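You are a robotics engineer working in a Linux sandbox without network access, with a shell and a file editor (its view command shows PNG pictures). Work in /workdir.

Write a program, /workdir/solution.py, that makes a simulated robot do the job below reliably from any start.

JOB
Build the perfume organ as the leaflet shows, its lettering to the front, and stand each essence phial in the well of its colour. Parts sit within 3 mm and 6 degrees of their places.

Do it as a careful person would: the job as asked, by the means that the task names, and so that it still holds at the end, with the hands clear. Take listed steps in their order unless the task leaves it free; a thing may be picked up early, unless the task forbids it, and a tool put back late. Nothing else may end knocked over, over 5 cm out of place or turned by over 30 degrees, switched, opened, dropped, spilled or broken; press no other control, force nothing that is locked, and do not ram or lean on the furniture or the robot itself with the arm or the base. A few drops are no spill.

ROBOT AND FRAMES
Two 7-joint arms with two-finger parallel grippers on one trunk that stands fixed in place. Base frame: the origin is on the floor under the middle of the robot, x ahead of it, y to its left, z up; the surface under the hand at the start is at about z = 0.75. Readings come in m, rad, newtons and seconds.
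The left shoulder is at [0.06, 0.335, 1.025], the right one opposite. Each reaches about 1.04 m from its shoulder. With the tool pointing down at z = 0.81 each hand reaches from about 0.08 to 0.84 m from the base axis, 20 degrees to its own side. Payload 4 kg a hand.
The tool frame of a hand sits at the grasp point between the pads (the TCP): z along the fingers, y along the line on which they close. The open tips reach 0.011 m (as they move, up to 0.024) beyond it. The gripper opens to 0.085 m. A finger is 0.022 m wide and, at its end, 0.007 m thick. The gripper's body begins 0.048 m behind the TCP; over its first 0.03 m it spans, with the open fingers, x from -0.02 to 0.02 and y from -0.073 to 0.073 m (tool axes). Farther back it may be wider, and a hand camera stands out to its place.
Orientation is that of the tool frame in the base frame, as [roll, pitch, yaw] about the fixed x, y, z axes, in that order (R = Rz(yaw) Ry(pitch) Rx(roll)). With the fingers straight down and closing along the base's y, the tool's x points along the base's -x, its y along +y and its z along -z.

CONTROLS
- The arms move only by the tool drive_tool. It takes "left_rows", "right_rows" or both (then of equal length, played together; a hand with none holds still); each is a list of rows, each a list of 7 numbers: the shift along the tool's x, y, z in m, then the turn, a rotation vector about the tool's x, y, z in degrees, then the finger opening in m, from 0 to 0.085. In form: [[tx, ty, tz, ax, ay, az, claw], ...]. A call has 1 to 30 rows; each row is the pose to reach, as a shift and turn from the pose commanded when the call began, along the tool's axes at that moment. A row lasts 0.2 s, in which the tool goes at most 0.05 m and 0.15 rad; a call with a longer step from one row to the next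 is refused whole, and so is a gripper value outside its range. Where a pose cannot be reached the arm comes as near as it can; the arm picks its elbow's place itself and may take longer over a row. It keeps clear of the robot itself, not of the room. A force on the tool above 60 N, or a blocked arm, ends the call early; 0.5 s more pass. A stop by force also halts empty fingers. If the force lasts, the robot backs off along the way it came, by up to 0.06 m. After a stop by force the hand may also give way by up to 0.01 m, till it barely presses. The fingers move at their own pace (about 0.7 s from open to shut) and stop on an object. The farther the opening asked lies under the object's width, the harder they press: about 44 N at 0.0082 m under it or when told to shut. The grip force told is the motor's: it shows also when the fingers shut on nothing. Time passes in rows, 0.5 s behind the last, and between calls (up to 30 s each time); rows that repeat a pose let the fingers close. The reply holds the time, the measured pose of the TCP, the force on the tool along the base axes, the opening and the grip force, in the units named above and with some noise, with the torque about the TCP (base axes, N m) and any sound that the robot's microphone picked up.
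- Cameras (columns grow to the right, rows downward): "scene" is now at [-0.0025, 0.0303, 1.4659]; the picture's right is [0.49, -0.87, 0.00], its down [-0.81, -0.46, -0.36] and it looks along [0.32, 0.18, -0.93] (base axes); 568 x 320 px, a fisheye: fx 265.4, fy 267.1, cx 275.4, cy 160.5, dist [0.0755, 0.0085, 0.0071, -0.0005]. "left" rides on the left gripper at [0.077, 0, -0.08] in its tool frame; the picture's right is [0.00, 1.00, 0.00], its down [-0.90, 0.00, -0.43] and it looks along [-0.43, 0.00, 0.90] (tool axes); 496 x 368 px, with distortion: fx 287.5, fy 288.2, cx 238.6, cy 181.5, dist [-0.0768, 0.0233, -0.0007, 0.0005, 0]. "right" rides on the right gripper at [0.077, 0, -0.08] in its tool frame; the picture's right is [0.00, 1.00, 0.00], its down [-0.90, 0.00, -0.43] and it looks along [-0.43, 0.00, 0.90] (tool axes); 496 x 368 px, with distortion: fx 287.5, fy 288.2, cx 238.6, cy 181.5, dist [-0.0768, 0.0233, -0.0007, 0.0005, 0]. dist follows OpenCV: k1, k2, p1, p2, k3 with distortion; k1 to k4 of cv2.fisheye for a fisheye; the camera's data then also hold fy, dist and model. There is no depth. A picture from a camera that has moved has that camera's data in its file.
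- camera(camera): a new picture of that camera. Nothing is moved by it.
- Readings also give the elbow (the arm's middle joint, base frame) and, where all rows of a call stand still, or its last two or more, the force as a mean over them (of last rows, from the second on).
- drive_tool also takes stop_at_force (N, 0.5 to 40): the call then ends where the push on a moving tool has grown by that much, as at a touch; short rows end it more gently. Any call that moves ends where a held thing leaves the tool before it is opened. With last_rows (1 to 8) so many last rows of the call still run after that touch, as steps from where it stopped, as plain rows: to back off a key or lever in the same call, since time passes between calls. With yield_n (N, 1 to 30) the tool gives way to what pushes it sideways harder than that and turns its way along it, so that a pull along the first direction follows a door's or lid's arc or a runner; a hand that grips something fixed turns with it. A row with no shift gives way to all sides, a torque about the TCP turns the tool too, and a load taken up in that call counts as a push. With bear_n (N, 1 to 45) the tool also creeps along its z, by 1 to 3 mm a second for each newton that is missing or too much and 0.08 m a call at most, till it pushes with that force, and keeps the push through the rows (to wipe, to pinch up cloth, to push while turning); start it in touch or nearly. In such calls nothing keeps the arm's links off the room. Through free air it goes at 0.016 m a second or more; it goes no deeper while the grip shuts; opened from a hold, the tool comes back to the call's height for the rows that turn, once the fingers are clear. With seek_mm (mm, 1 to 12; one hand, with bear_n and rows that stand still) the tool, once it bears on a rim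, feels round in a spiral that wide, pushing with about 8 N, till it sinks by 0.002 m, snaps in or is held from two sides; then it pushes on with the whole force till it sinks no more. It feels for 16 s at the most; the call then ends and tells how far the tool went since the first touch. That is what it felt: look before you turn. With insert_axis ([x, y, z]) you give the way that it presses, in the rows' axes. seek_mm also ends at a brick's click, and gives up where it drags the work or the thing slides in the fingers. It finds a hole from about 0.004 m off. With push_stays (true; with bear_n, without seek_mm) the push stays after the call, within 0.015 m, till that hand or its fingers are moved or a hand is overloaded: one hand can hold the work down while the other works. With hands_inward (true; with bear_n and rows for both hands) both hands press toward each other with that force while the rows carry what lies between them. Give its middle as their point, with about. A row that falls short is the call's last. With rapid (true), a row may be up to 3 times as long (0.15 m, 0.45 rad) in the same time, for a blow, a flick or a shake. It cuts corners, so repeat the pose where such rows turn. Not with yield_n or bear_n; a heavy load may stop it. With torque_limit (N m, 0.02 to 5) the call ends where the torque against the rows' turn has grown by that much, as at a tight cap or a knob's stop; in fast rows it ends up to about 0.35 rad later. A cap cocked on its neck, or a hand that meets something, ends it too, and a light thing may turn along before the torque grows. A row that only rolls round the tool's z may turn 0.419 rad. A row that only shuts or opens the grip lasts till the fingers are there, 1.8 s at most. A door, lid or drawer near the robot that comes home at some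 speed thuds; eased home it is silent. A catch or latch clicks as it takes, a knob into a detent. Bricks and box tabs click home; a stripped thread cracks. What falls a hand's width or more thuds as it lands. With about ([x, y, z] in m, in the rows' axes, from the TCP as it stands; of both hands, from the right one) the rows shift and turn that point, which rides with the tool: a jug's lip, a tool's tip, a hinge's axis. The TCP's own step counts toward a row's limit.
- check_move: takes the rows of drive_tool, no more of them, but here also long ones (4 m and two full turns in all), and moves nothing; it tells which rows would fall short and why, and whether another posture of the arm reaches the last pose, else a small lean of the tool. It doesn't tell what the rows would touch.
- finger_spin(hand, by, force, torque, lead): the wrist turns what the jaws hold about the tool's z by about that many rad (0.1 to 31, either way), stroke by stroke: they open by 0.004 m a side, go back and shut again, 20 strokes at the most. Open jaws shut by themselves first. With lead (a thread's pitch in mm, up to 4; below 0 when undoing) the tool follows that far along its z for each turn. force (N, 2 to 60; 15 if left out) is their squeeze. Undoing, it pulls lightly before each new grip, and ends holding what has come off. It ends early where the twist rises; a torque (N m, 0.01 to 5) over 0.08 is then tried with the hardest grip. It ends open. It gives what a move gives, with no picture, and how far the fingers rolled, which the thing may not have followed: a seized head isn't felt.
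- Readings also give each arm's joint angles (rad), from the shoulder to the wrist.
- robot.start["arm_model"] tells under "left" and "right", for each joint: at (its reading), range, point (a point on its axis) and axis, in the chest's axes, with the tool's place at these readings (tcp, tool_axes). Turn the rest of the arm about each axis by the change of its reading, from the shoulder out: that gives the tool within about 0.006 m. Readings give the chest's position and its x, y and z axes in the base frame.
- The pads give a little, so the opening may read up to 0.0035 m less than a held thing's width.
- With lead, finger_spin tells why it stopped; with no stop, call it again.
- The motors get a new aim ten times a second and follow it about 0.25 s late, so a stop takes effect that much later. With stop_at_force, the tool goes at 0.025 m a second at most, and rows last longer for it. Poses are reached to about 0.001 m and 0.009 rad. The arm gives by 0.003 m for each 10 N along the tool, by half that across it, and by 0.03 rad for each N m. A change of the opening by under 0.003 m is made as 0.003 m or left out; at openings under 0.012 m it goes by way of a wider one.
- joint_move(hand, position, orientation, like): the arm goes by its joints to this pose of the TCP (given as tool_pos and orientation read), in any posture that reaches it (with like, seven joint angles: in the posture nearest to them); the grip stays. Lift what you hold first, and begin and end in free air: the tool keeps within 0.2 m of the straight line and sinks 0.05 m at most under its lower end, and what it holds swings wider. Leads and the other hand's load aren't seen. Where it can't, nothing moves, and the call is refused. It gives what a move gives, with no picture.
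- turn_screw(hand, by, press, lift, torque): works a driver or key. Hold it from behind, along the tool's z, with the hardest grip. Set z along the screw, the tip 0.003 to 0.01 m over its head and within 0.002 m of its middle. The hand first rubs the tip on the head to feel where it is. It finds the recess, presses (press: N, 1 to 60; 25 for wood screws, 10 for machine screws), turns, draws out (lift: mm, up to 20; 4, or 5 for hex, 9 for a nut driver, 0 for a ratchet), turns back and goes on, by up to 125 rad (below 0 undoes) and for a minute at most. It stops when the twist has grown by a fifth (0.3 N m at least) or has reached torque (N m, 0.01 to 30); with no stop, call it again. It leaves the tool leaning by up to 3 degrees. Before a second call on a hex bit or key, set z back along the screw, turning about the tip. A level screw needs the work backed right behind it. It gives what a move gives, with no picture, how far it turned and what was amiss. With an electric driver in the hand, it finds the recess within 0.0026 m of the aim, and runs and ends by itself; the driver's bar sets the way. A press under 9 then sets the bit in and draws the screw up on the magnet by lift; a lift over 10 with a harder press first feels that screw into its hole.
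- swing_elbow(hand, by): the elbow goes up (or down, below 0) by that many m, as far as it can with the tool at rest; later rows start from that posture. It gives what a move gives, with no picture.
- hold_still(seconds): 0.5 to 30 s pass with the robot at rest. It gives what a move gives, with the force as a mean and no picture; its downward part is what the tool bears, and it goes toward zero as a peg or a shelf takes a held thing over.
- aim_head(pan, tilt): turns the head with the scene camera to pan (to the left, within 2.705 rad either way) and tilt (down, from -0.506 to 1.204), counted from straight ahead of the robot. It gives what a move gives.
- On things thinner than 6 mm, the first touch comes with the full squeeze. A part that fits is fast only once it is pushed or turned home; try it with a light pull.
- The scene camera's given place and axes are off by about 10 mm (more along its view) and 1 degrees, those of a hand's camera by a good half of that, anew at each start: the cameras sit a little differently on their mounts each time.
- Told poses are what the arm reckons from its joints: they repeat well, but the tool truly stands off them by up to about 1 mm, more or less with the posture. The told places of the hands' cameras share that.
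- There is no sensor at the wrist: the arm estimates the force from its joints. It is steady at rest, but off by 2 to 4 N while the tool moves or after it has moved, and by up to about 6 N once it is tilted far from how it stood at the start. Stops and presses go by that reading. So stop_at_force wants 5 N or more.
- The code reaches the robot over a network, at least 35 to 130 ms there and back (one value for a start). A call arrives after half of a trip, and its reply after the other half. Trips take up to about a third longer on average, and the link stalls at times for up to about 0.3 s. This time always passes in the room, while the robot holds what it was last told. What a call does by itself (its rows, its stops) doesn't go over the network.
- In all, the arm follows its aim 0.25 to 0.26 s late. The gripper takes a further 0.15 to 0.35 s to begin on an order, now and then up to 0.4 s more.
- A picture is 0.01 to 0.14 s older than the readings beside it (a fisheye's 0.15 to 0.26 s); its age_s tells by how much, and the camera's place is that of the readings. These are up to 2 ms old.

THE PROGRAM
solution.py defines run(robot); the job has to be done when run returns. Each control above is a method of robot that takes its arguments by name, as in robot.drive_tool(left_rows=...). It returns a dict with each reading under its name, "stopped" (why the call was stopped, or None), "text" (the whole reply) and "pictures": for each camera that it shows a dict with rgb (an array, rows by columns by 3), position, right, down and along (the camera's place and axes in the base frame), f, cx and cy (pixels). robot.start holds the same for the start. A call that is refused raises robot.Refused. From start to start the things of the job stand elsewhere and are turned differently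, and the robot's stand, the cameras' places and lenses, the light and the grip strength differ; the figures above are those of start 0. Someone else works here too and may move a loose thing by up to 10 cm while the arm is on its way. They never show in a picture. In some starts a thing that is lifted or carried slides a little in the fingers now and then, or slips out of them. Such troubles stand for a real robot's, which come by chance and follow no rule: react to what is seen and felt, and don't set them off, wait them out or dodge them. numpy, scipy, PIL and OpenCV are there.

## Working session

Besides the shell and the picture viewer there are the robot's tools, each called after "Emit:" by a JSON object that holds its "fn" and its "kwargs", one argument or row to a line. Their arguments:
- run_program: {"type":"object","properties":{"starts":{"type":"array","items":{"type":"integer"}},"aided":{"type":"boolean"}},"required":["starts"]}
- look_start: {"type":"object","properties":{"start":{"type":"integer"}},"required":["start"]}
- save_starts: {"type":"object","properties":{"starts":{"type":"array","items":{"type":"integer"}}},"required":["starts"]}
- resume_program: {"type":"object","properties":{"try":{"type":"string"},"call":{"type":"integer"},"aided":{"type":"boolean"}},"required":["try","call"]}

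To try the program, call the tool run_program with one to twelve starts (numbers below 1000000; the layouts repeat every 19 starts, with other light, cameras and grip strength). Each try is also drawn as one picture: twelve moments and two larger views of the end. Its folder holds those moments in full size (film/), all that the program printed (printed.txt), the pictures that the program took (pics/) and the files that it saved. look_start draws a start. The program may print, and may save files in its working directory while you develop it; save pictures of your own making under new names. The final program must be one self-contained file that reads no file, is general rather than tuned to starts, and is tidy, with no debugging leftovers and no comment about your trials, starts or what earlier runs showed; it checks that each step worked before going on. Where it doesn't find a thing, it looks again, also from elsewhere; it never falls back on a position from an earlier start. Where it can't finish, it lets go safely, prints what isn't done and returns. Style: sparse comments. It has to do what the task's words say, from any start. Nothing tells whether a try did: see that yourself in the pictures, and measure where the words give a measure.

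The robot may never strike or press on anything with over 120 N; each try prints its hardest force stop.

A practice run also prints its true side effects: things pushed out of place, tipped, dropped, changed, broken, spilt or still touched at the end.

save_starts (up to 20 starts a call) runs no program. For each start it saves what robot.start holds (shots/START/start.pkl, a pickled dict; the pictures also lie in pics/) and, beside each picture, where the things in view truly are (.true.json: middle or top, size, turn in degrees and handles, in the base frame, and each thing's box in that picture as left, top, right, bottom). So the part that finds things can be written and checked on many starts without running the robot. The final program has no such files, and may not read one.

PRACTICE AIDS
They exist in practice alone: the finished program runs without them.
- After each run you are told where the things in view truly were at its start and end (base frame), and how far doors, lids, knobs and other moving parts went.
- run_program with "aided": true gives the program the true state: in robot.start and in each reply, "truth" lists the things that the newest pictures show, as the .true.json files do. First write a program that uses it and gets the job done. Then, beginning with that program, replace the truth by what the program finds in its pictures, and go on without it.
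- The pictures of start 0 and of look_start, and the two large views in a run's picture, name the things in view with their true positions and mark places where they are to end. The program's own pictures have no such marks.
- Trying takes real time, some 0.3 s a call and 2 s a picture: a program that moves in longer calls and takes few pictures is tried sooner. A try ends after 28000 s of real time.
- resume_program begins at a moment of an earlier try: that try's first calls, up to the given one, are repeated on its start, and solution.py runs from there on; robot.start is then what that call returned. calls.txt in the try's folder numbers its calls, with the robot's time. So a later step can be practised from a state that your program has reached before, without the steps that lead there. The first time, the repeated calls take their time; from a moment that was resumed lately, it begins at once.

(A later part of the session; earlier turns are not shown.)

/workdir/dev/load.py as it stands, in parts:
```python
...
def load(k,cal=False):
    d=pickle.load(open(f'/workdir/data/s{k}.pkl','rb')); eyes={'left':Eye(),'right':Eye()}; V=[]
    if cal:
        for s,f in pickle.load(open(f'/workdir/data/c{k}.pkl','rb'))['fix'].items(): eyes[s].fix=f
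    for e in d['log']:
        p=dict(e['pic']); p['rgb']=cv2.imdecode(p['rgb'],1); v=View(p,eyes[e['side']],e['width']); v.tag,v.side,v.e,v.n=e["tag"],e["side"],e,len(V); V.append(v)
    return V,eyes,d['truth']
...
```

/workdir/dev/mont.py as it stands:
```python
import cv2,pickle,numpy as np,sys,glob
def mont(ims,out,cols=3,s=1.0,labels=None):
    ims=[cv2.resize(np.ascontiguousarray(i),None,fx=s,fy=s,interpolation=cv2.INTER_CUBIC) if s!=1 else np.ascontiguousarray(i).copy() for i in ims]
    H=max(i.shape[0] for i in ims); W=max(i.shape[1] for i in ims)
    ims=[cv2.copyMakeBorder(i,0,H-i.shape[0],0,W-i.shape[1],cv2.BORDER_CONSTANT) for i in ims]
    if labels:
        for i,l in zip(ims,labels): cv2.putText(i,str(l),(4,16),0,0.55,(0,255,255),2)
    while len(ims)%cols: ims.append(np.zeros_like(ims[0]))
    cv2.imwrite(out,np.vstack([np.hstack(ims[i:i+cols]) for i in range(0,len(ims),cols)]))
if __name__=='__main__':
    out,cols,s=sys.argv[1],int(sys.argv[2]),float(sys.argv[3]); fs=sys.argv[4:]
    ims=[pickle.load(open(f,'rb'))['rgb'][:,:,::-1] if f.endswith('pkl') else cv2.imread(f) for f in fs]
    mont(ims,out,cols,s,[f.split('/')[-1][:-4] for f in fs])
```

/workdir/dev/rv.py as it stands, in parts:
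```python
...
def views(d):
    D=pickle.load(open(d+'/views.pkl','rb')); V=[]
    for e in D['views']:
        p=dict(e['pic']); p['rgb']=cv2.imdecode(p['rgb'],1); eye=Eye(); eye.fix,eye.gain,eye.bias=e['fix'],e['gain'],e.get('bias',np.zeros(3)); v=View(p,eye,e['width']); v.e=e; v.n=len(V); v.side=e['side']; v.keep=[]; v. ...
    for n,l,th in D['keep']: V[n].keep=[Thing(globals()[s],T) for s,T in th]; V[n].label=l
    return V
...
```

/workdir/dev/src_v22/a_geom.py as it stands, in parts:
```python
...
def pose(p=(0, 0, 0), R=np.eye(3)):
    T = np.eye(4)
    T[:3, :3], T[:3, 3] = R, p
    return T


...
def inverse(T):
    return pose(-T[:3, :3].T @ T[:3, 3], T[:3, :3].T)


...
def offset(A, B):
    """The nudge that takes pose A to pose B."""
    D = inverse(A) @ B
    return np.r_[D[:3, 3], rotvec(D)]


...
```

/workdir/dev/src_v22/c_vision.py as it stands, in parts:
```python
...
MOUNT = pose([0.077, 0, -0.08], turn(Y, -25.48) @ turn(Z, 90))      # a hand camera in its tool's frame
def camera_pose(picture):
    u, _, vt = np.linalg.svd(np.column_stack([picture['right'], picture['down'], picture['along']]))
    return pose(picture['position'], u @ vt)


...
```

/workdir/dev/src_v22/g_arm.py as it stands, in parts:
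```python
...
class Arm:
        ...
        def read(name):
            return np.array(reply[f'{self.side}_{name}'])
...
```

```bash
cd /workdir && cat > dev/t_c8.py <<'EOF'
import pickle,glob,sys
exec(open('/workdir/dev/load.py').read())
np.set_printoptions(precision=1)
for d in sorted(glob.glob('/workdir/runs/042_*')+glob.glob('/workdir/runs/039_*11[456]')):
    D=pickle.load(open(d+'/views.pkl','rb'))['views']
    for s in ('left','right'):
        es=[e for e in D if e['side']==s]
        E=np.array([offset(e['told'],camera_pose(e['pic'])@inverse(MOUNT)) for e in es])*1000
        A=np.vstack([np.hstack([np.eye(3),e['told'][:3,:3].T]) for e in es]); out=[]
        for k in (0,3):
            y=E[:,k:k+3].ravel(); x=np.linalg.lstsq(A,y,rcond=None)[0]; out+=['m',x[:3],'b',x[3:],'res %.2f'%np.std(A@x-y)]
        print(d[-3:],s[0],*out)
EOF
python3 dev/t_c8.py; python3 - <<'EOF'
exec(open('/workdir/dev/load.py').read())
for k in sorted(int(p.split('/')[-2]) for p in glob.glob('/workdir/shots/*/start.pkl'))[:40]:
    s=pickle.load(open(f'/workdir/shots/{k}/start.pkl','rb')); o=[]
    for side in ('left','right'):
        T=pose(s[side+'_tool_pos'],Rotation.from_euler('xyz',s[side+'_orientation']).as_matrix())
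        o.append((offset(T,camera_pose(s['pictures'][side])@inverse(MOUNT))*1000).round(1))
    if k<6 or max(abs(np.array(o)).max(1))>1.5: print(k,*o)
EOF
```

```text
114 l m [-0.1  0.1 -0. ] b [-1.1 -0.9 -1.2] res 0.18 m [ 0.1 -0.2  0.4] b [-2.5  1.5  1.5] res 0.62
114 r m [-0.1  0.1  0. ] b [-0.8 -0.5 -0.1] res 0.20 m [ 0.  -0.1  0.4] b [-2.3  1.2  1.5] res 0.67
115 l m [-0.1  0.  -0. ] b [-0.1 -0.8 -0.7] res 0.19 m [-0.1 -0.2  0.6] b [-0.  -0.   0.5] res 0.62
115 r m [-0.1 -0.   0.3] b [-0.2 -0.5  0.2] res 0.19 m [-0.1 -0.2 -0.6] b [ 0.2  0.1 -0.8] res 0.68
116 l m [-0.1  0.   0.4] b [ 0.8 -0.4 -0.4] res 0.18 m [-0.1 -0.1  0.9] b [ 0.2 -1.4  0.8] res 0.66
116 r m [ 1.9 -0.   1.1] b [ 0.4 -0.4 -0. ] res 0.17 m [ 0.1 -0.1  0.2] b [ 0.2 -1.5  0.3] res 0.70
129 l m [-0.1  0.1  0. ] b [ 1.2  0.3 -1. ] res 0.15 m [ 0.1 -0.1  0.2] b [ 0.4 -0.5  1.1] res 0.66
129 r m [-0.   0.   0.2] b [ 0.8 -0.  -0. ] res 0.18 m [-0.  -0.1 -0.4] b [ 0.5 -0.6  0.3] res 0.65
130 l m [-0.1  0.1 -0.2] b [-0.1  1.  -1.1] res 0.16 m [-0.1 -0.1  0.8] b [ 0.1 -1.   1.6] res 0.62
130 r m [-0.1  0.1  0.2] b [ 0.1  0.7 -0. ] res 0.18 m [-0.  -0.2 -0.1] b [ 0.4 -0.9  0.5] res 0.75
131 l m [-0.1  0.1 -0.1] b [-0.6  0.9 -1.1] res 0.18 m [0. 0. 0.] b [-0.   0.1  1.7] res 0.66
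131 r m [-0.1  0.1  0.1] b [-0.2  0.7 -0.1] res 0.18 m [-0.  -0.   0.1] b [-0.1  0.2  1.6] res 0.67
132 l m [-0.1 -0.1  0.2] b [ 0.5  0.8 -0.7] res 0.19 m [ 0.3 -0.   0.1] b [-0.4 -0.8 -1.1] res 0.61
132 r m [-0.1 -0.1 -0.1] b [ 0.5  0.4 -0.2] res 0.19 m [-0.  -0.1  0.3] b [-0.5 -1.  -0.7] res 0.65
133 l m [-0.1  0.  -0.1] b [ 0.9  0.1 -1. ] res 0.16 m [ 0.3 -0.   0.8] b [0.7 0.4 1. ] res 0.61
133 r m [-0.1  0.   0.2] b [ 0.6 -0.1 -0. ] res 0.16 m [-0.  -0.1 -0.4] b [ 0.6  0.2 -0.3] res 0.65
134 l m [-0.1 -0.   0.2] b [-0.4  0.9 -0.6] res 0.17 m [ 0.  -0.2 -0.5] b [-0.5  0.6  0.1] res 0.59
134 r m [-0.1  0.1 -0. ] b [-0.1  0.6 -0.1] res 0.17 m [-0.  -0.2  0.5] b [-0.5  0.4  0.8] res 0.61
135 l m [-3.8 -0.1  7.8] b [-0.8  0.4 -0.7] res 0.18 m [ 0.  -0.   0.1] b [-0.5  1.  -1. ] res 0.71
135 r m [-0.1 -0.1 -0. ] b [-0.5  0.4 -0.1] res 0.18 m [-0.1 -0.1 -0. ] b [-0.5  1.2 -1.2] res 0.64
136 l m [-0.1  0.   0.2] b [ 0.1  1.1 -0.9] res 0.18 m [-0.1 -0.2  0.2] b [ 0.5 -0.5  1.1] res 0.69
136 r m [-0.1  0.1  0. ] b [ 0.3  0.8 -0.2] res 0.17 m [-0.1 -0.1  0.3] b [ 0.7 -0.4  1.2] res 0.69
137 l m [-0.1  0.1  0. ] b [-1.   0.1 -0.9] res 0.16 m [-0.   0.1 -0.1] b [-0.2  0.5  0.6] res 0.61
137 r m [-0.1  0.1 -0. ] b [-0.7  0.2 -0.2] res 0.17 m [ 0.  -0.2 -0.3] b [-0.4  0.4  0.4] res 0.56
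138 l m [-0.1  0.   0. ] b [ 0.7 -0.  -0.7] res 0.15 m [ 0.1 -0.1 -0.1] b [1.  1.7 0. ] res 0.62
138 r m [-0.1 -0.  -0. ] b [ 0.4 -0.1 -0.2] res 0.17 m [ 0.1 -0.  -0.1] b [1.  1.8 0.2] res 0.61
139 l m [-0.1  0.1  0.1] b [-0.6 -0.6 -0.7] res 0.15 m [ 0.1 -0.1  0.8] b [-0.7  0.5  2.4] res 0.62
139 r m [-0.1  0.1 -0.1] b [-0.5 -0.3 -0.1] res 0.16 m [ 0.  -0.1 -0.1] b [-0.8  0.3  1.6] res 0.67
140 l m [-0.1 -0.1  0.3] b [-1.  -0.  -0.7] res 0.18 m [-0.1  0.   0.6] b [ 0.   0.7 -0.7] res 0.62
140 r m [-0.1 -0.1 -0. ] b [-0.7  0.1 -0.1] res 0.19 m [0.1 0.  0.4] b [-0.3  0.7 -0.8] res 0.69
0 [-0.1  0.5  0.9  1.  -0.1  1.2] [-0.5  0.7  0.   0.1 -0.2  0. ]
1 [-1.3 -0.1  1.   2.1 -0.8 -1.2] [ 1.6 -0.2  1.3  2.8 -1.8 -1.8]
2 [-0.5 -0.9  1.1  0.3 -0.4 -0.5] [-0.2 -0.7 -0.   0.5 -1.5 -0.9]
3 [-0.2 -0.9  0.9 -1.7 -0.6  0.2] [ 0.  -0.5  0.  -1.  -0.3 -0.2]
4 [ 0.6  0.7  1.2  1.1  0.9 -0.1] [0.4 0.8 0.6 0.6 2.  0.1]
5 [ 0.6 -1.2  1.2 -0.1  1.2  1.1] [ 0.7 -0.4  0.3 -0.3  2.3 -0.1]
6 [ 1.   1.   1.4 -0.4 -0.4 -2.2] [ 0.5  0.9  0.1  0.5  0.3 -2.3]
9 [ 0.6  0.5  0.6 -1.6 -0.2  0.5] [ 0.2  0.5  0.4 -1.5 -0.4  1.7]
13 [-0.8  0.2  1.1  2.3 -0.7  1.5] [-0.6  0.  -0.1  2.3 -0.   1.4]
14 [0.9 0.1 0.9 2.  0.2 0.2] [ 0.5  0.3  0.4  2.2  0.5 -0.1]
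17 [ 0.9 -0.3  0.9 -1.6 -0.1 -1.1] [ 0.5 -0.1  0.2 -1.2 -0.8  0.4]
```

```bash
cd /workdir && wc -l src/*.py && cat dev/mk.sh && cat src/a_geom.py && cat src/c_vision.py
```

```text
   92 src/a_geom.py
  337 src/b_shapes.py
  218 src/c_vision.py
  140 src/d_search.py
  234 src/e_scene.py
  148 src/f_joints.py
  141 src/g_arm.py
  136 src/h_grips.py
  126 src/i_moves.py
  195 src/j_job.py
  156 src/k_job.py
 1923 total
#!/bin/bash
# usage: mk.sh [extra files]  -> solution.py
cd /workdir; cat src/*.py "$@" > solution.py; python3 -c "import ast;ast.parse(open('solution.py').read())"
"""Builds the perfume organ of the leaflet and stands each phial in the well of its colour."""
import collections
import functools
import itertools

import cv2
import numpy as np
from scipy.optimize import linear_sum_assignment
from scipy.spatial.transform import Rotation

MM = 0.001
X, Y, Z = np.eye(3)


# ---------------------------------------------------------------- poses

def pose(p=(0, 0, 0), R=np.eye(3)):
    T = np.eye(4)
    T[:3, :3], T[:3, 3] = R, p
    return T


def turn(axis, degrees):
    return Rotation.from_rotvec(np.multiply(axis, np.radians(degrees))).as_matrix()


def rotvec(R):
    return Rotation.from_matrix(R[:3, :3]).as_rotvec()


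def inverse(T):
    return pose(-T[:3, :3].T @ T[:3, 3], T[:3, :3].T)


def apply(T, points):
    return np.asarray(points) @ T[:3, :3].T + T[:3, 3]


def shifted(T, by):
    return pose(T[:3, 3] + by, T[:3, :3])


def nudged(T, delta):
    """T after a small shift and turn along its own axes."""
    return T @ pose(delta[:3], Rotation.from_rotvec(delta[3:]).as_matrix())


def offset(A, B):
    """The nudge that takes pose A to pose B."""
    D = inverse(A) @ B
    return np.r_[D[:3, 3], rotvec(D)]


def moved(T, delta):
    """T after a small shift and turn along the base axes."""
    return pose(T[:3, 3] + delta[:3], Rotation.from_rotvec(delta[3:]).as_matrix() @ T[:3, :3])


def change(A, B):
    """The move that takes pose A to pose B."""
    return np.r_[B[:3, 3] - A[:3, 3], rotvec(B[:3, :3] @ A[:3, :3].T)]


def adjoint(T):
    """Turns a nudge of pose T into the same nudge told in the frame that T is given in."""
    R = T[:3, :3]
    return np.block([[R, np.cross(T[:3, 3], R.T).T], [0 * R, R]])


def yaw_of(T):
    return np.degrees(np.arctan2(T[1, 0], T[0, 0]))


def lean_of(T):
    return np.degrees(np.arccos(np.clip(T[2, 2], -1, 1)))


def level(T):
    return pose(T[:3, 3], turn(Z, yaw_of(T)))


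def wrap(degrees):
    return (degrees + 180) % 360 - 180


def unit(v):
    return v / np.maximum(np.linalg.norm(v, axis=-1, keepdims=True), 1e-12)


def norm(v):
    return np.linalg.norm(v, axis=-1)


# ---------------------------------------------------------------- pictures and model fitting

MOUNT = pose([0.077, 0, -0.08], turn(Y, -25.48) @ turn(Z, 90))      # a hand camera in its tool's frame


def camera_pose(picture):
    u, _, vt = np.linalg.svd(np.column_stack([picture['right'], picture['down'], picture['along']]))
    return pose(picture['position'], u @ vt)


def hue(rgb):
    r, g, b = np.moveaxis(np.log(np.asarray(rgb) + 8), -1, 0)
    return np.stack([r - g, b - g, (r + g + b) / 3], -1)


def likeness(rgb, tint):
    return np.exp(-0.5 * (((hue(rgb) - tint[0]) / tint[1]) ** 2).sum(-1))


class Eye:
    """What is known about one hand camera: its true mount, the error of its told place and its colour gains."""

    def __init__(self):
        self.fix, self.bias = np.eye(4), np.zeros(3)
        self.gain = np.ones(3)


class View:
    def __init__(self, picture, eye, width):
        self.eye, self.told = eye, shifted(camera_pose(picture), eye.bias)
        self.tool = self.told @ inverse(MOUNT)
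        self.rgb = cv2.GaussianBlur(picture['rgb'].astype(np.float32), (0, 0), 0.6)
        self.focal = np.array([picture['f'], picture['fy']])
        self.centre = np.array([picture['cx'], picture['cy']])
        self.dist = picture['dist']
        self.hand = Thing(hand_shape(width, with_camera=False), self.tool)
        self.tints = {}

    @property
    def T(self):
        return self.told @ self.eye.fix

    def project(self, points):
        q = apply(inverse(self.T), points)
        depth = np.maximum(q[..., 2], 1e-6)
        x, y = np.clip(q[..., 0] / depth, -2, 2), np.clip(q[..., 1] / depth, -2, 2)
        k1, k2, p1, p2, k3 = self.dist
        r = x * x + y * y
        bent = np.stack([x * k + 2 * p1 * x * y + p2 * (r + 2 * x * x),
                         y * k + p1 * (r + 2 * y * y) + 2 * p2 * x * y], -1)
        return bent * self.focal + self.centre

    def inside(self, uv, margin=3):
        height, width = self.rgb.shape[:2]
        return ((uv >= margin) & (uv <= [width - 1 - margin, height - 1 - margin])).all(-1)

    def sample(self, uv, image=None):
        uv = np.float32(uv)
        grid = uv.reshape(len(uv), -1, 2)
        out = cv2.remap(self.rgb if image is None else image, grid, None, cv2.INTER_LINEAR,
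                        borderMode=cv2.BORDER_REPLICATE)
        return out.reshape(*uv.shape[:-1], -1)

    def free(self):
        """1 where the picture is not taken up by the hand."""
        height, width = self.rgb.shape[:2]
        rays = (np.mgrid[2:width:4, 2:height:4].T.reshape(-1, 2) - self.centre) / self.focal
        rays *= 1 - self.dist[0] * (rays ** 2).sum(1, keepdims=True)
        covered = hidden(self.hand, apply(self.T, 0.3 * np.c_[rays, np.ones(len(rays))]), self.T[:3, 3], 3 * MM)
        return cv2.resize(np.float32(~covered).reshape(height // 4, -1), (width, height))

    def likeness(self, tint):
        if tint not in self.tints:
            self.tints[tint] = np.float32(likeness(self.rgb * self.eye.gain, tint))
        return self.tints[tint]

    def colour(self, points, others=()):
        """The median colour at those of the points that it sees, or None."""
        points = points[self.sees(points, others)]
        return np.median(self.sample(self.project(points)), 0) * self.eye.gain if len(points) > 2 else None

    def sees(self, points, others=(), own=None):
        ok = self.inside(self.project(points))
        if not ok.any():
            return ok
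        eye, inside = self.T[:3, 3], points[ok]
        middle = inside.mean(0)
        way, girth = unit(eye - middle), norm(inside - middle).max()
        covered = hidden(own, inside, eye, -0.3 * MM) if own else np.zeros(len(inside), bool)
        for thing in others if own and own.shape is self.hand.shape else [self.hand, *others]:
            if norm(np.cross(thing.middle - eye, way)) < girth + thing.shape.ball[1]:
                covered |= hidden(thing, inside, eye, 1.5 * MM)
        ok[ok] = ~covered
        return ok


def hidden(thing, points, eye, grow):
    """Which lines of sight from the points to the eye pass through the thing."""
    back = inverse(thing.T)
    start = apply(back, points)
    way = apply(back, eye) - start
    way[abs(way) < 1e-9] = 1e-9
    hit = np.zeros(len(start), bool)
    for lo, hi, is_round in thing.shape.solids:
        a, b = (lo - grow - start) / way, (hi + grow - start) / way
        enter = np.maximum(np.minimum(a, b).max(1), 0)
        leave = np.minimum(np.maximum(a, b).min(1), 1)
        through = enter < leave
        if is_round:
            t = np.clip(-(start * way)[:, :2].sum(1) / (way ** 2)[:, :2].sum(1), enter, leave)
            through &= norm((start + t[:, None] * way)[:, :2]) < hi[0] + grow
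        hit |= through
    return hit


class Matches:
    """The picture's edge nearest to each visible edge sample of a thing, within reach pixels."""

    def __init__(self, view, thing, others, reach):
        self.view = view
        rows = thing.shape.contour(apply(inverse(thing.T), view.T[:3, 3]))
        world = apply(thing.T, rows[:, :3])
        R = thing.T[:3, :3]
        uv = view.project(world)
        tangent = view.project(world + MM * rows[:, 3:6] @ R.T) - uv
        keep = view.sees(world, others, thing) & (norm(tangent) > 0.25 * view.focal[0] * MM / norm(world - view.T[:3, 3]))
        rows, world, uv, tangent = rows[keep], world[keep], uv[keep], unit(tangent[keep])
        self.index = np.flatnonzero(keep)
        self.points, self.normal = rows[:, :3], tangent[:, ::-1] * [1, -1]
        self.found, self.weight = uv, np.zeros(len(uv))
        if not len(uv):
            return
        steps = np.arange(-reach - 1, reach + 1.01, 0.5)
        across = uv[:, None] + steps[:, None] * self.normal[:, None]
        profile = sum(view.sample(across + k * tangent[:, None]) for k in (-1, 0, 1)) / 3
        slope = profile[:, 2:] - profile[:, :-2]
        strength = norm(slope) / np.sqrt(profile.mean((1, 2))[:, None] / 120 + 0.15)
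        sign = np.sign(((view.project(world + MM * rows[:, 6:] @ R.T) - uv) * self.normal).sum(1))
        sign[norm(rows[:, 6:]) == 0] = 0
        left, mid, right = strength[:, :-2], strength[:, 1:-1], strength[:, 2:]
        peak = (mid >= left) & (mid > right) & (sign[:, None] * slope[:, 1:-1, 1] >= 0)
        best = np.argmax(peak * np.sqrt(mid) * np.exp(-0.5 * (steps[2:-2] / reach) ** 2), 1)
        at = np.arange(len(uv)), best
        shift = 0.25 * (right[at] - left[at]) / np.maximum(2 * mid[at] - left[at] - right[at], 1e-6)
        self.found = uv + (steps[2:-2][best] + shift * peak[at])[:, None] * self.normal
        self.weight = peak[at] * np.clip((mid[at] - 3) / 9, 0, 1)

    def linearise(self, T):
        """Pixel errors at pose T, the samples' places, and how the errors grow as those move."""
        world = apply(T, self.points)
        uv = self.view.project(world)
        slope = np.stack([((self.view.project(world + 1e-5 * e) - uv) * self.normal).sum(1) for e in (X, Y, Z)], 1)
        return ((uv - self.found) * self.normal).sum(1), world, slope / 1e-5


# support: the share of the visible edge samples that the pictures confirm; weakest: that for its worst axis
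Fit = collections.namedtuple('Fit', 'T support weakest count information')
WIDE = (8, 5, 3, 2, 2)


def jacobian(T, world, slope):
    local = slope @ T[:3, :3]
    return np.hstack([local, np.cross(apply(inverse(T), world), local)])


def fit(shape, start, views, others, spread, frame=None, reaches=(5, 3, 2, 2)):
    """Moves a shape onto its edges; spread says how freely, along and about the axes of frame or the base's."""
    thing = Thing(shape, start)
    A = adjoint(inverse(pose(start[:3, 3]) if frame is None else frame) @ start)
    stiffness = A.T @ np.diag(1 / np.square(spread)) @ A
    views = [view for view in views if view.inside(view.project(apply(start, shape.inner))).any()]
    for reach in reaches:
        matches = [m for m in (Matches(view, thing, others, reach) for view in views) if len(m.points)]
        for scale in (0.5 * reach, 0.3 * reach, 0.2 * reach):
            H, g = stiffness.copy(), stiffness @ offset(start, thing.T)
            for m in matches:
                error, world, slope = m.linearise(thing.T)
                J, w = jacobian(thing.T, world, slope), m.weight / (1 + (error / scale) ** 2)
                H += J.T @ (J * w[:, None])
                g += J.T @ (w * error)
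            thing.T = nudged(thing.T, -np.linalg.solve(H, g))
    good, count, firm, whole = 0, 0, np.zeros(2), np.full(2, 1e-9)
    for m in matches:
        error, _, slope = m.linearise(thing.T)
        confirmed, bearing = m.weight * (abs(error) < 0.9), (unit(slope) @ thing.T[:3, :2]) ** 4
        good, count = good + confirmed.sum(), count + len(error)
        firm, whole = firm + confirmed @ bearing, whole + bearing.sum(0)
    return Fit(thing.T, good / max(count, 1), (firm / whole).min(), count, H)


def merit(found):
    return (found.support - 0.4) * found.count


def polish(shape, found, views, others, spread):
    """Shakes a middling fit out of a false hold."""
    kicks = np.eye(6)[[0, 0, 1, 1, 2, 5]] * np.c_[[0.0035, 0.007, 0.0035, 0.007, 0.004, 0.035]]
    for _ in range(3 if 0.36 < found.support < 0.68 else 0):
        best = max((fit(shape, moved(found.T, kick), views, others, spread) for kick in (*kicks, *-kicks)), key=merit)
        if best.support < found.support + 0.02:
            break
        found = best
    return found


def refit(shape, T, views, others, firm, loose, guesses, frame=None):
    """The fit close to T, unless one of the other guesses leads to a plainly better one."""
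    kept = fit(shape, T, views, others, firm, frame, WIDE)
    if kept.support > 0.75 and kept.weakest > 0.45:
        return kept
    other = max((fit(shape, guess, views, others, loose, frame, WIDE) for guess in guesses), key=merit)
    dbg('   refit', *['| %.2f %.2f %d %s' % (f.support, f.weakest, f.count, offset(T, f.T) * 1000) for f in (kept, other)])  # DBG
    gain = max(other.support - kept.support, (other.weakest - kept.weakest) / 2.5)
    plain = gain > np.interp(other.count, (200, 800), (0.2, 0.1))
    return other if plain and other.support > max(0.65, kept.support) else kept
```

```bash
cd /workdir && cat src/d_search.py src/e_scene.py
```

```text
# ---------------------------------------------------------------- searching the table

CELL = 0.0025
LOOSE = (0.01, 0.01, 0.006, 0.05, 0.05, 0.05)
TABLE = (0.12, 0.92, -0.54, 0.70)       # the region searched: x from, x to, y from, y to


def around(T, reach):
    x, y = T[:2, 3]
    return x - reach, x + reach, y - reach, y + reach


def level_plane(views, z, xs, ys):
    """For each view: where the cells of the level plane z lie in it, and how freely it sees them."""
    grid = np.stack(np.broadcast_arrays(xs[:, None], ys, z), -1)
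    coarse = cv2.resize(grid, (len(ys) // 2, len(xs) // 2), interpolation=cv2.INTER_AREA)
    for view in views:
        uv = cv2.resize(np.float32(view.project(coarse)), (len(ys), len(xs)))
        inside = view.inside(uv, 4)
        if inside.any():
            yield view, uv, inside * view.sample(uv, view.free)[..., 0]


def edge_map(views, z, xs, ys):
    """Edge strength and direction (as a doubled angle) on the level plane z, over all views."""
    total, seen = np.zeros((len(xs), len(ys), 2), np.float32), np.full((len(xs), len(ys)), 0.1, np.float32)
    for view, uv, free in level_plane(views, z, xs, ys):
        flat = cv2.GaussianBlur(view.sample(cv2.resize(uv, None, fx=2, fy=2)), (0, 0), 0.7)
        gx, gy = (cv2.Sobel(flat, -1, a, 1 - a, scale=1 / 8) for a in (0, 1))
        xx, yy, xy, light = (cv2.transform(a, np.ones((1, 3))) for a in (gx * gx, gy * gy, gx * gy, flat))
        edges = cv2.merge([a / (xx + yy + 20 + 0.25 * light) for a in (xx - yy, 2 * xy)])
        total += cv2.resize(edges, (len(ys), len(xs)), interpolation=cv2.INTER_AREA) * free[..., None]
        seen += free
    return cv2.split(total / np.maximum(seen, min(len(views), 3))[..., None])


def tint_map(views, z, xs, ys, tint):
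    total, seen = np.zeros((len(xs), len(ys)), np.float32), np.full((len(xs), len(ys)), 0.1, np.float32)
    for view, uv, free in level_plane(views, z, xs, ys):
        total += view.sample(uv, view.likeness(tint))[..., 0] * free
        seen += free
    return total / seen


def scan(shape, rest, views, region, yaws):
    """The likely poses, best first and with their scores, of a shape that rests like pose rest on a level face."""
    above = rest[:3, 3] + [1e-3, 0, 10]
    rows = shape.contour(apply(inverse(rest), above))
    points, tangents = apply(rest, rows[:, :3]), rows[:, 3:6] @ rest[:3, :3].T
    keep = np.flatnonzero((abs(tangents[:, 2]) < 0.75) & ~hidden(Thing(shape, rest), points, above, -0.3 * MM))
    keep = keep[np.linspace(0, len(keep) - 1, min(len(keep), 90)).astype(int)]
    points, tangents, core = points[keep], tangents[keep], apply(rest, shape.core)
    pad = int(norm(np.vstack([points, core])[:, :2]).max() / CELL) + 2
    nx, ny = (2 * int((b - a) / CELL / 2) for a, b in (region[:2], region[2:]))
    xs, ys = (start + CELL * np.arange(-pad, n + pad) for start, n in ((region[0], nx), (region[2], ny)))

    def layers(points, make, *more):
        levels = np.round(points[:, 2] / 0.005)
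        maps = {k: make(views, points[levels == k, 2].mean(), xs, ys, *more) for k in set(levels)}
        return [maps[k] for k in levels]

    def gather(points, maps, weights):
        total = np.zeros((nx, ny), np.float32)
        for (i, j, _), part, weight in zip(np.round(points / CELL).astype(int) + pad, maps, weights):
            cv2.scaleAdd(part[i:i + nx, j:j + ny], weight / len(points), total, total)
        return total

    (along, askew), tints = zip(*layers(points, edge_map)), layers(core, tint_map, shape.tint)
    best, best_yaw = np.zeros((nx, ny), np.float32), np.zeros((nx, ny))
    for yaw in yaws:
        R = turn(Z, yaw).T
        doubled = 2 * (np.arctan2(tangents[:, 1], tangents[:, 0]) + np.radians(yaw + 90))
        score = gather(points @ R, along, np.cos(doubled)) + gather(points @ R, askew, np.sin(doubled))
        if len(core):
            score *= np.clip(gather(core @ R, tints, np.ones(len(core))) / 0.45, 0.2, 1) ** 2
        best_yaw[score > best] = yaw
        best = np.maximum(best, score)
    peaks = np.argwhere((best == cv2.dilate(best, np.ones((5, 5)))) & (best > 0.03))
    return [(best[i, j], pose([xs[i + pad], ys[j + pad], 0], turn(Z, best_yaw[i, j])) @ rest)
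            for i, j in sorted(peaks, key=lambda at: -best[tuple(at)])[:100]]


def colours(thing, views, others):
    """The hue at each of the thing's marks, or NaN where no picture shows it."""
    found = []
    for points, facing, least in thing.shape.marks:
        points, facing = apply(thing.T, points), thing.T[:3, :3] @ facing
        seen = [view.colour(points, others) for view in views if unit(view.T[:3, 3] - points.mean(0)) @ facing >= least]
        seen = [colour for colour in seen if colour is not None]
        found.append(np.median(hue(seen), 0) if seen else [np.nan] * 3)
    return np.reshape(found, (-1, 3))


def base_near(view, near, height):
    """The base's fit to one picture alone, as a list of one or none; the camera may be well off along its view."""
    yaws = yaw_of(near) + np.arange(-4, 5, 2)
    hits = [T for up in (0, -0.01, 0.01, -0.02, 0.02)
            for _, T in scan(BASE, pose((height + up) * Z), [view], around(near, 0.04), yaws)[:2]]
    fits = sorted((fit(BASE, T, [view], [], LOOSE) for T in hits), key=merit)
    return [found for found in fits[-1:] if found.support > 0.85 and found.count > 120]


def find_base(views, height):
    """The base's pose by the picture that shows it best, or None; only its ring tells which way round it is."""
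    hits = [(score, view, T) for view in views for score, T in scan(BASE, pose(height * Z), [view], TABLE, range(0, 360, 2))[:2]]
    ways = np.eye(4), shifted(HALF_TURN, 2 * CHANNEL_Y * MM * Y)
    fits = [found for _, view, T in sorted(hits, key=lambda hit: -hit[0])[:5] for way in ways
            for found in base_near(view, T @ way, height) if found.count > 180]
    return max(fits, key=merit).T if fits else None


def calibrate(eye, base, views):
    """Solves for the camera's mount and the base's pose by the base and the finger tips; returns how many views agree."""
    wobble = np.diag(np.square([0.2 * MM] * 3 + [0.0007] * 3))
    for stray in (0.035, 0.015, 0.006, 0.006):
        H = np.diag(1 / np.square([0.008] * 3 + [0.02] * 3 + [0.1, 0.1, 0.1, 0.002, 0.002, 1]))
        g = H @ np.r_[offset(np.eye(4), eye.fix), offset(level(base.T), base.T)]
        agreeing = 0
        for view, seen in views.items():
            found = fit(base.shape, view.T @ seen, [view], [], LOOSE, reaches=(3, 2))
            views[view] = inverse(view.T) @ found.T
            if found.support < 0.75 or found.count < 80 or norm(offset(base.T, found.T)[:2]) > stray:
                continue
            agreeing += 1
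            # How the base seems to move as the mount does, in the base's axes.
            A = adjoint(inverse(views[view]))
            W = np.linalg.inv(np.linalg.inv(found.information) + A @ wobble @ A.T)
            J = np.hstack([A, -np.eye(6)])
            H += J.T @ W @ J
            g += J.T @ W @ offset(base.T, found.T)
            tips = fit(view.hand.shape, view.tool, [view], [], [0.005] * 3 + [1e-5] * 3, reaches=(8, 4, 2))
            if tips.support > 0.8:
                J = np.hstack([adjoint(inverse(view.tool) @ view.T)[:3], np.zeros((3, 6))]) / (0.5 * MM)
                H += J.T @ J
                g += J.T @ offset(view.tool, tips.T)[:3] / (0.5 * MM)
        step = -np.linalg.solve(H, g)
        eye.fix, base.T = nudged(eye.fix, step[:6]), nudged(base.T, step[6:])
    return agreeing

# ---------------------------------------------------------------- what stands where

BASE, CHEEK, TIER, CREST = base_shape(), cheek_shape(), tier_shape(), crest_shape()
PHIAL, POT, LEAFLET = phial_shape(), pot_shape(), leaflet_shape()
SHAPES = (BASE, LEAFLET, CHEEK, TIER, CREST, PHIAL, POT)
STANDING = (0.004, 0.004, 0.001, 0.004, 0.004, 0.03)
FLAT = (0.004, 0.004, 0.003, 0.0005, 0.0005, 0.03)
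MAT = 0.009                     # how far the mat under the base stands above the table
LEDGES = 0.0185 + 0.016 * np.arange(7)      # about these heights the organ has faces that things can land on


class Part(Thing):
    """A thing of the job: the hues of its marks, its seat on another part, and what must be in place before it."""

    def __init__(self, name, shape, hues=(), on=None, seat=(0, 0, 0), needs=()):
        super().__init__(shape, None, name)
        self.last = None        # its pose before it went missing
        self.lead = None        # while it is missing: a point where something like it was glimpsed
        self.snag = 0.0         # the height at which the finger tips have met something beside it
        self.hues, self.on, self.seat, self.needs = np.reshape(hues, (-1, 3)), on, pose(np.array(seat) * MM), needs

    @property
    def home(self):
        return self.on.T @ self.seat

    @property
    def ready(self):
        return self.on is not None and self.on.T is not None and all(part.placed for part in self.needs)

    @property
    def placed(self):
        if self.on is None or self.T is None or self.on.T is None:
            return False
        D = inverse(self.home) @ self.T
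        return norm(D[:3, 3]) < 3 * MM and lean_of(D) < 4.5 and (abs(yaw_of(D)) < 4.5 or not self.shape.period)

    def mismatch(self, hues):
        """How far these hues are from the part's own; about 1 is usual."""
        costs = np.minimum((((hues - self.hues) / (0.13, 0.15, 0.3)) ** 2).mean(1), 12)
        return np.nanmean(costs) if np.isfinite(costs).any() else 3.0 * len(costs)


def askew(shape, T):
    """Poses near T, with one end or side raised."""
    size = np.ptp(shape.corners, axis=0)
    turns = [turn(axis, sign * min(np.degrees(0.01 / length), 8)) for axis, length in ((X, size[1]), (Y, size[0]))
             for sign in (-1, 1)]
    return [T, shifted(T, 0.01 * Z)] + [shifted(T @ pose(R=R), up * Z) for R in turns for up in (0, 0.005)]


@functools.lru_cache(maxsize=None)
def carcass(parts):
    """The base with these parts in their seats, as one shape; till both cheeks stand, the board's edges count too."""
    s = base_shape()
    for part in parts:
        s.join(part.shape, part.seat[:3, 3])
    if len(parts) < 2:
        for out, half, length in ((Y, 109.85, 130), (-Y, 109.85, 130), (X, 134.7, 105), (-X, 134.7, 105)):
            middle, along = half * out + BOARD * Z, length * np.cross(Z, out)
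            s.arris(middle - along, middle + along, 2, out, Z)
    return s


class Scene:
    def __init__(self):
        self.level = 0.759
        self.base, self.leaflet = Part('base', BASE), Part('leaflet', LEAFLET, [DARK_WOOD[0]])
        seats = [(0, CHANNEL_Y + (front + back) / 2, BOARD + top) for front, back, top in STEPS]
        cheeks = [Part(f'{side} cheek', CHEEK, [DARK_WOOD[0]], self.base, (x, CHANNEL_Y, BOARD))
                  for side, x in (('left', -SPAN), ('right', SPAN))]
        tiers = [Part(name, TIER, [COLOURS[name]] + [COLOURS[well] - 0.6 * Z for well in wells], self.base, seat, cheeks)
                 for (name, wells), seat in zip(ROWS.items(), seats)]
        crest = Part('crest', CREST, [PLATE, CREST_BACK], self.base, seats[3], cheeks)
        phials = [Part(f'{well} phial', PHIAL, [COLOURS[well]], tier, (x, 0, WELL_FLOOR), [tier])
                  for tier in tiers[::-1] for x, well in zip(WELLS, ROWS[tier.name])]
        pot = Part('strip pot', POT, [AMBER[0], PAPER], self.base, (0, RING_Y, BOARD))
        self.steps = [cheeks, *([tier] for tier in tiers), [crest], phials, [pot]]
        self.parts = [part for step in self.steps for part in step]
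        self.things = [self.base, self.leaflet, *self.parts]

    def known(self, *but):
        return [thing for thing in self.things if thing.T is not None and thing not in but]

    def missing(self, shape=None):
        return [thing for thing in self.things if thing.T is None and shape in (None, thing.shape)]

    def bears(self, part):
        return any(other.placed and part in other.needs for other in self.parts)

    def put(self, thing, T):
        """Gives a thing a new pose, or None if it is gone; what is seated on it goes along."""
        for part in self.parts:
            if part.on is thing and part.placed:
                self.put(part, None if T is None else T @ inverse(thing.T) @ part.T)
        thing.T, thing.last = T, thing.T

    def body(self, thing):
        """The shape by which a thing is measured, for the base with the frame built on it; and the other things."""
        built = tuple(part for part in self.parts if part.on is thing and part.shape in (CHEEK, TIER) and part.placed)
        return carcass(built) if thing is self.base else thing.shape, self.known(thing, *built)

    def shown(self, thing, view):
        shape, others = self.body(thing)
        return view.sees(apply(thing.T, shape.inner), others).mean() > (0.4 if thing is self.base else 0.6)

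    def confirm(self, thing, views, hands=()):
        """The thing's pose by these pictures, or None if they show that it is no longer about where it was."""
        shape, others = self.body(thing)
        others += hands
        found = refit(shape, thing.T, views, others, STANDING, LOOSE, askew(shape, thing.T))
        if lean_of(inverse(thing.T) @ found.T) > 5:
            found = refit(shape, found.T, views, others, STANDING, LOOSE, askew(shape, found.T))
        if found.count < 10:
            return thing.T
        hues = colours(Thing(thing.shape, found.T), views, others)
        alike = found.support > 0.62 or np.isnan(hues).all() or thing.mismatch(hues) < 6
        dbg('  confirm', thing.name, [v.n for v in views], '%.2f %.2f' % (found.support, found.weakest), found.count, 'hue %.1f' % thing.mismatch(hues), change(thing.T, found.T) * 1000)  # DBG
        keep(views[-1], thing.name, [Thing(thing.shape, found.T)], others)  # DBG
        return found.T if alike and found.support > 0.8 * thing.shape.least and found.weakest > 0.22 else None

    def review(self, views, region=TABLE):
        """Brings all that these pictures show well up to date."""
        for thing in sorted(self.things, key=lambda thing: thing.shape is not CHEEK):
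            buried = thing.shape is CHEEK and self.bears(thing)
            if thing.T is not None and thing is not self.leaflet and not buried:
                if sum(self.shown(thing, view) for view in views) > 1:
                    self.put(thing, self.confirm(thing, views))
                    if thing.placed and not thing.shape.period:
                        thing.T = thing.home
        self.search(views, region)

    def search(self, views, region=TABLE):
        """Looks for all missing things: first standing on the table or in a seat, then as they may have fallen."""
        table, ledges = [self.level - MAT / 2], self.level + LEDGES
        for thing in self.things:
            thing.lead = None
        for shape in filter(self.missing, SHAPES):
            fits = self.in_seats(shape, views) + self.resting(shape, shape.rests[0], table, views, region)
            for part, found in self.identify(shape, fits, views).items():
                part.T = found.T
        for shape in filter(self.missing, SHAPES[2:]):
            fits = [found for rest in shape.rests[1:] for found in self.resting(shape, rest, table, views, region)]
            plain = sum(found.support > 0.68 for found in self.identify(shape, fits, views).values())
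            if plain < len(self.missing(shape)) and self.base.T is not None:
                fits += [found for rest in shape.rests
                         for found in self.resting(shape, rest, ledges, views, around(self.base.T, 0.15))]
            for part, found in self.identify(shape, fits, views).items():
                part.T = polish(shape, found, views, self.known(), LOOSE).T
        # The cheeks are alike: each is named after the channel that it stands in.
        a, b = self.steps[0]
        if a.ready and any(T is not None and norm((T - home)[:3, 3]) < 0.02 for T, home in ((a.T, b.home), (b.T, a.home))):
            a.T, a.last, b.T, b.last = b.T, b.last, a.T, a.last

    def in_seats(self, shape, views):
        known = self.known()
        return [refit(shape, part.home, views, known, STANDING, LOOSE, askew(shape, part.home))
                for part in self.parts if part.shape is shape and part.ready and not part.placed]

    def resting(self, shape, rest, heights, views, region):
        """Fits of the shape where it may rest like this at about one of these heights."""
        known, fits, R = self.known(), [], rest[:3, :3]
        yaws = range(0, max(shape.period, 1), 2) if rest is shape.rests[0] else range(0, 360, 2 if shape.period else 6)
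        hits = sorted((hit for z in heights for hit in scan(shape, shifted(rest, z * Z), views, region, yaws)),
                      key=lambda hit: -hit[0])
        free = (T for _, T in hits if not Thing(shape, shifted(T, MAT / 2 * Z)).clashes(known))
        for T in itertools.islice(free, len(self.missing(shape)) + 6):
            found = max((fit(shape, shifted(T, Z * up), views, known, LOOSE) for up in (-MAT / 2, MAT / 2)),
                        key=lambda f: f.support)
            if found.support > 0.42:
                found = fit(shape, found.T, views, known, LOOSE)
            flat = turn(Z, yaw_of(found.T[:3, :3] @ R.T)) @ R
            flat = fit(shape, pose(Thing(shape, found.T).middle - flat @ shape.ball[0], flat), views, known, FLAT)
            fits.append(flat if flat.support > found.support - 0.05 else found)
        fits.sort(key=merit, reverse=True)
        if shape.period and sum(found.support > 0.68 for found in fits) < len(self.missing(shape)):
            fits[:4] = [polish(shape, found, views, known, LOOSE) for found in fits[:4]]
        return [found for found in fits
                if not Thing(shape, found.T).clashes(known) and bottom(shape, found.T) > self.level - 2.5 * MAT]

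    def potlike(self, found, views):
        """With its strips for a cap, the pot can pass for a dark phial."""
        known = self.known()
        return any(rival.support > found.support + 0.05 and pot.mismatch(colours(Thing(POT, rival.T), views, known)) < 2.5
                   for pot in self.missing(POT) for rival in [fit(POT, found.T, views, known, LOOSE)])

    def identify(self, shape, fits, views):
        """Tells by the colours which fit is which missing part, and which way round."""
        wanted, known, chosen = self.missing(shape), self.known(), {}
        alike = [other for other in known if other.shape is shape]
        for found in sorted(fits, key=lambda found: (found.support > shape.least, merit(found)), reverse=True):
            thing = Thing(shape, found.T)
            if found.support > 0.38 and found.count > 30 and not thing.clashes(alike + list(chosen)):
                if not (shape is PHIAL and self.potlike(found, views)):
                    chosen[thing] = found
        costs, turned = np.zeros((len(wanted), len(chosen))), {}
        for j, (thing, found) in enumerate(chosen.items()):
            others = known + [other for other in chosen if other is not thing and chosen[other].support > shape.least]
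            ways = [T for twin in shape.twins for T in [thing.T @ twin] if abs(lean_of(T) - lean_of(thing.T)) < 60]
            hues = [colours(Thing(shape, T), views, others) for T in ways]
            for i, part in enumerate(wanted):
                cost = [part.mismatch(seen) for seen in hues]
                costs[i, j], turned[i, j] = min(cost), found._replace(T=ways[np.argmin(cost)])
                if min(cost) < 2.5 and part.lead is None:
                    part.lead = thing.middle
                if found.support < shape.least or shape.period == 180 and np.ptp(cost) < 0.8:
                    costs[i, j] = np.inf
        pairs = zip(*linear_sum_assignment(np.minimum(costs, 2.5) + 0.1 * np.arange(len(chosen))))
        pairs = list(pairs); [dbg('  found', wanted[i].name, '%.2f hue %.1f lean %.0f' % (turned[i, j].support, costs[i, j], lean_of(turned[i, j].T)), turned[i, j].T[:3, 3] * 1000) for i, j in pairs if costs[i, j] < 2.5]  # DBG
        return {wanted[i]: turned[i, j] for i, j in pairs if costs[i, j] < 2.5}


class Room:
    """The known things, and where the missing ones last stood, as obstacles."""

    def __init__(self, scene, *but, hands=()):
        ghosts = [Thing(thing.shape, thing.last) for thing in scene.missing() if thing.last is not None and thing not in but]
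        self.things = scene.known(*but) + ghosts + list(hands)
        self.cloud = np.vstack([np.zeros((0, 3))] + [apply(thing.T, thing.shape.skin) for thing in self.things])
        unseen = ghosts + [Thing(thing.shape, shifted(thing.shape.rests[0], scene.level * Z)) for thing in scene.missing()]
        self.floor = max([scene.level + STRIPS_TOP * MM] + [apply(thing.T, thing.shape.corners)[:, 2].max() for thing in unseen])

    def gap(self, shape, T):
        return shape.distance(apply(inverse(T), self.cloud))

    def screened(self, points, T):
        """The share of the points that something hides from the camera of a hand at pose T."""
        eye = apply(T, MOUNT[:3, 3])
        near = [thing for thing in self.things if norm(thing.middle - eye) < thing.shape.ball[1] + 0.2]
        return np.any([np.zeros(len(points))] + [hidden(thing, points, eye, 2 * MM) for thing in near], 0).mean()

    def leeway(self, shape, T):
        """The gap, also to whatever may have come to stand on the table unseen."""
        return min(apply(T, shape.corners)[:, 2].min() - self.floor, self.gap(shape, T))
```

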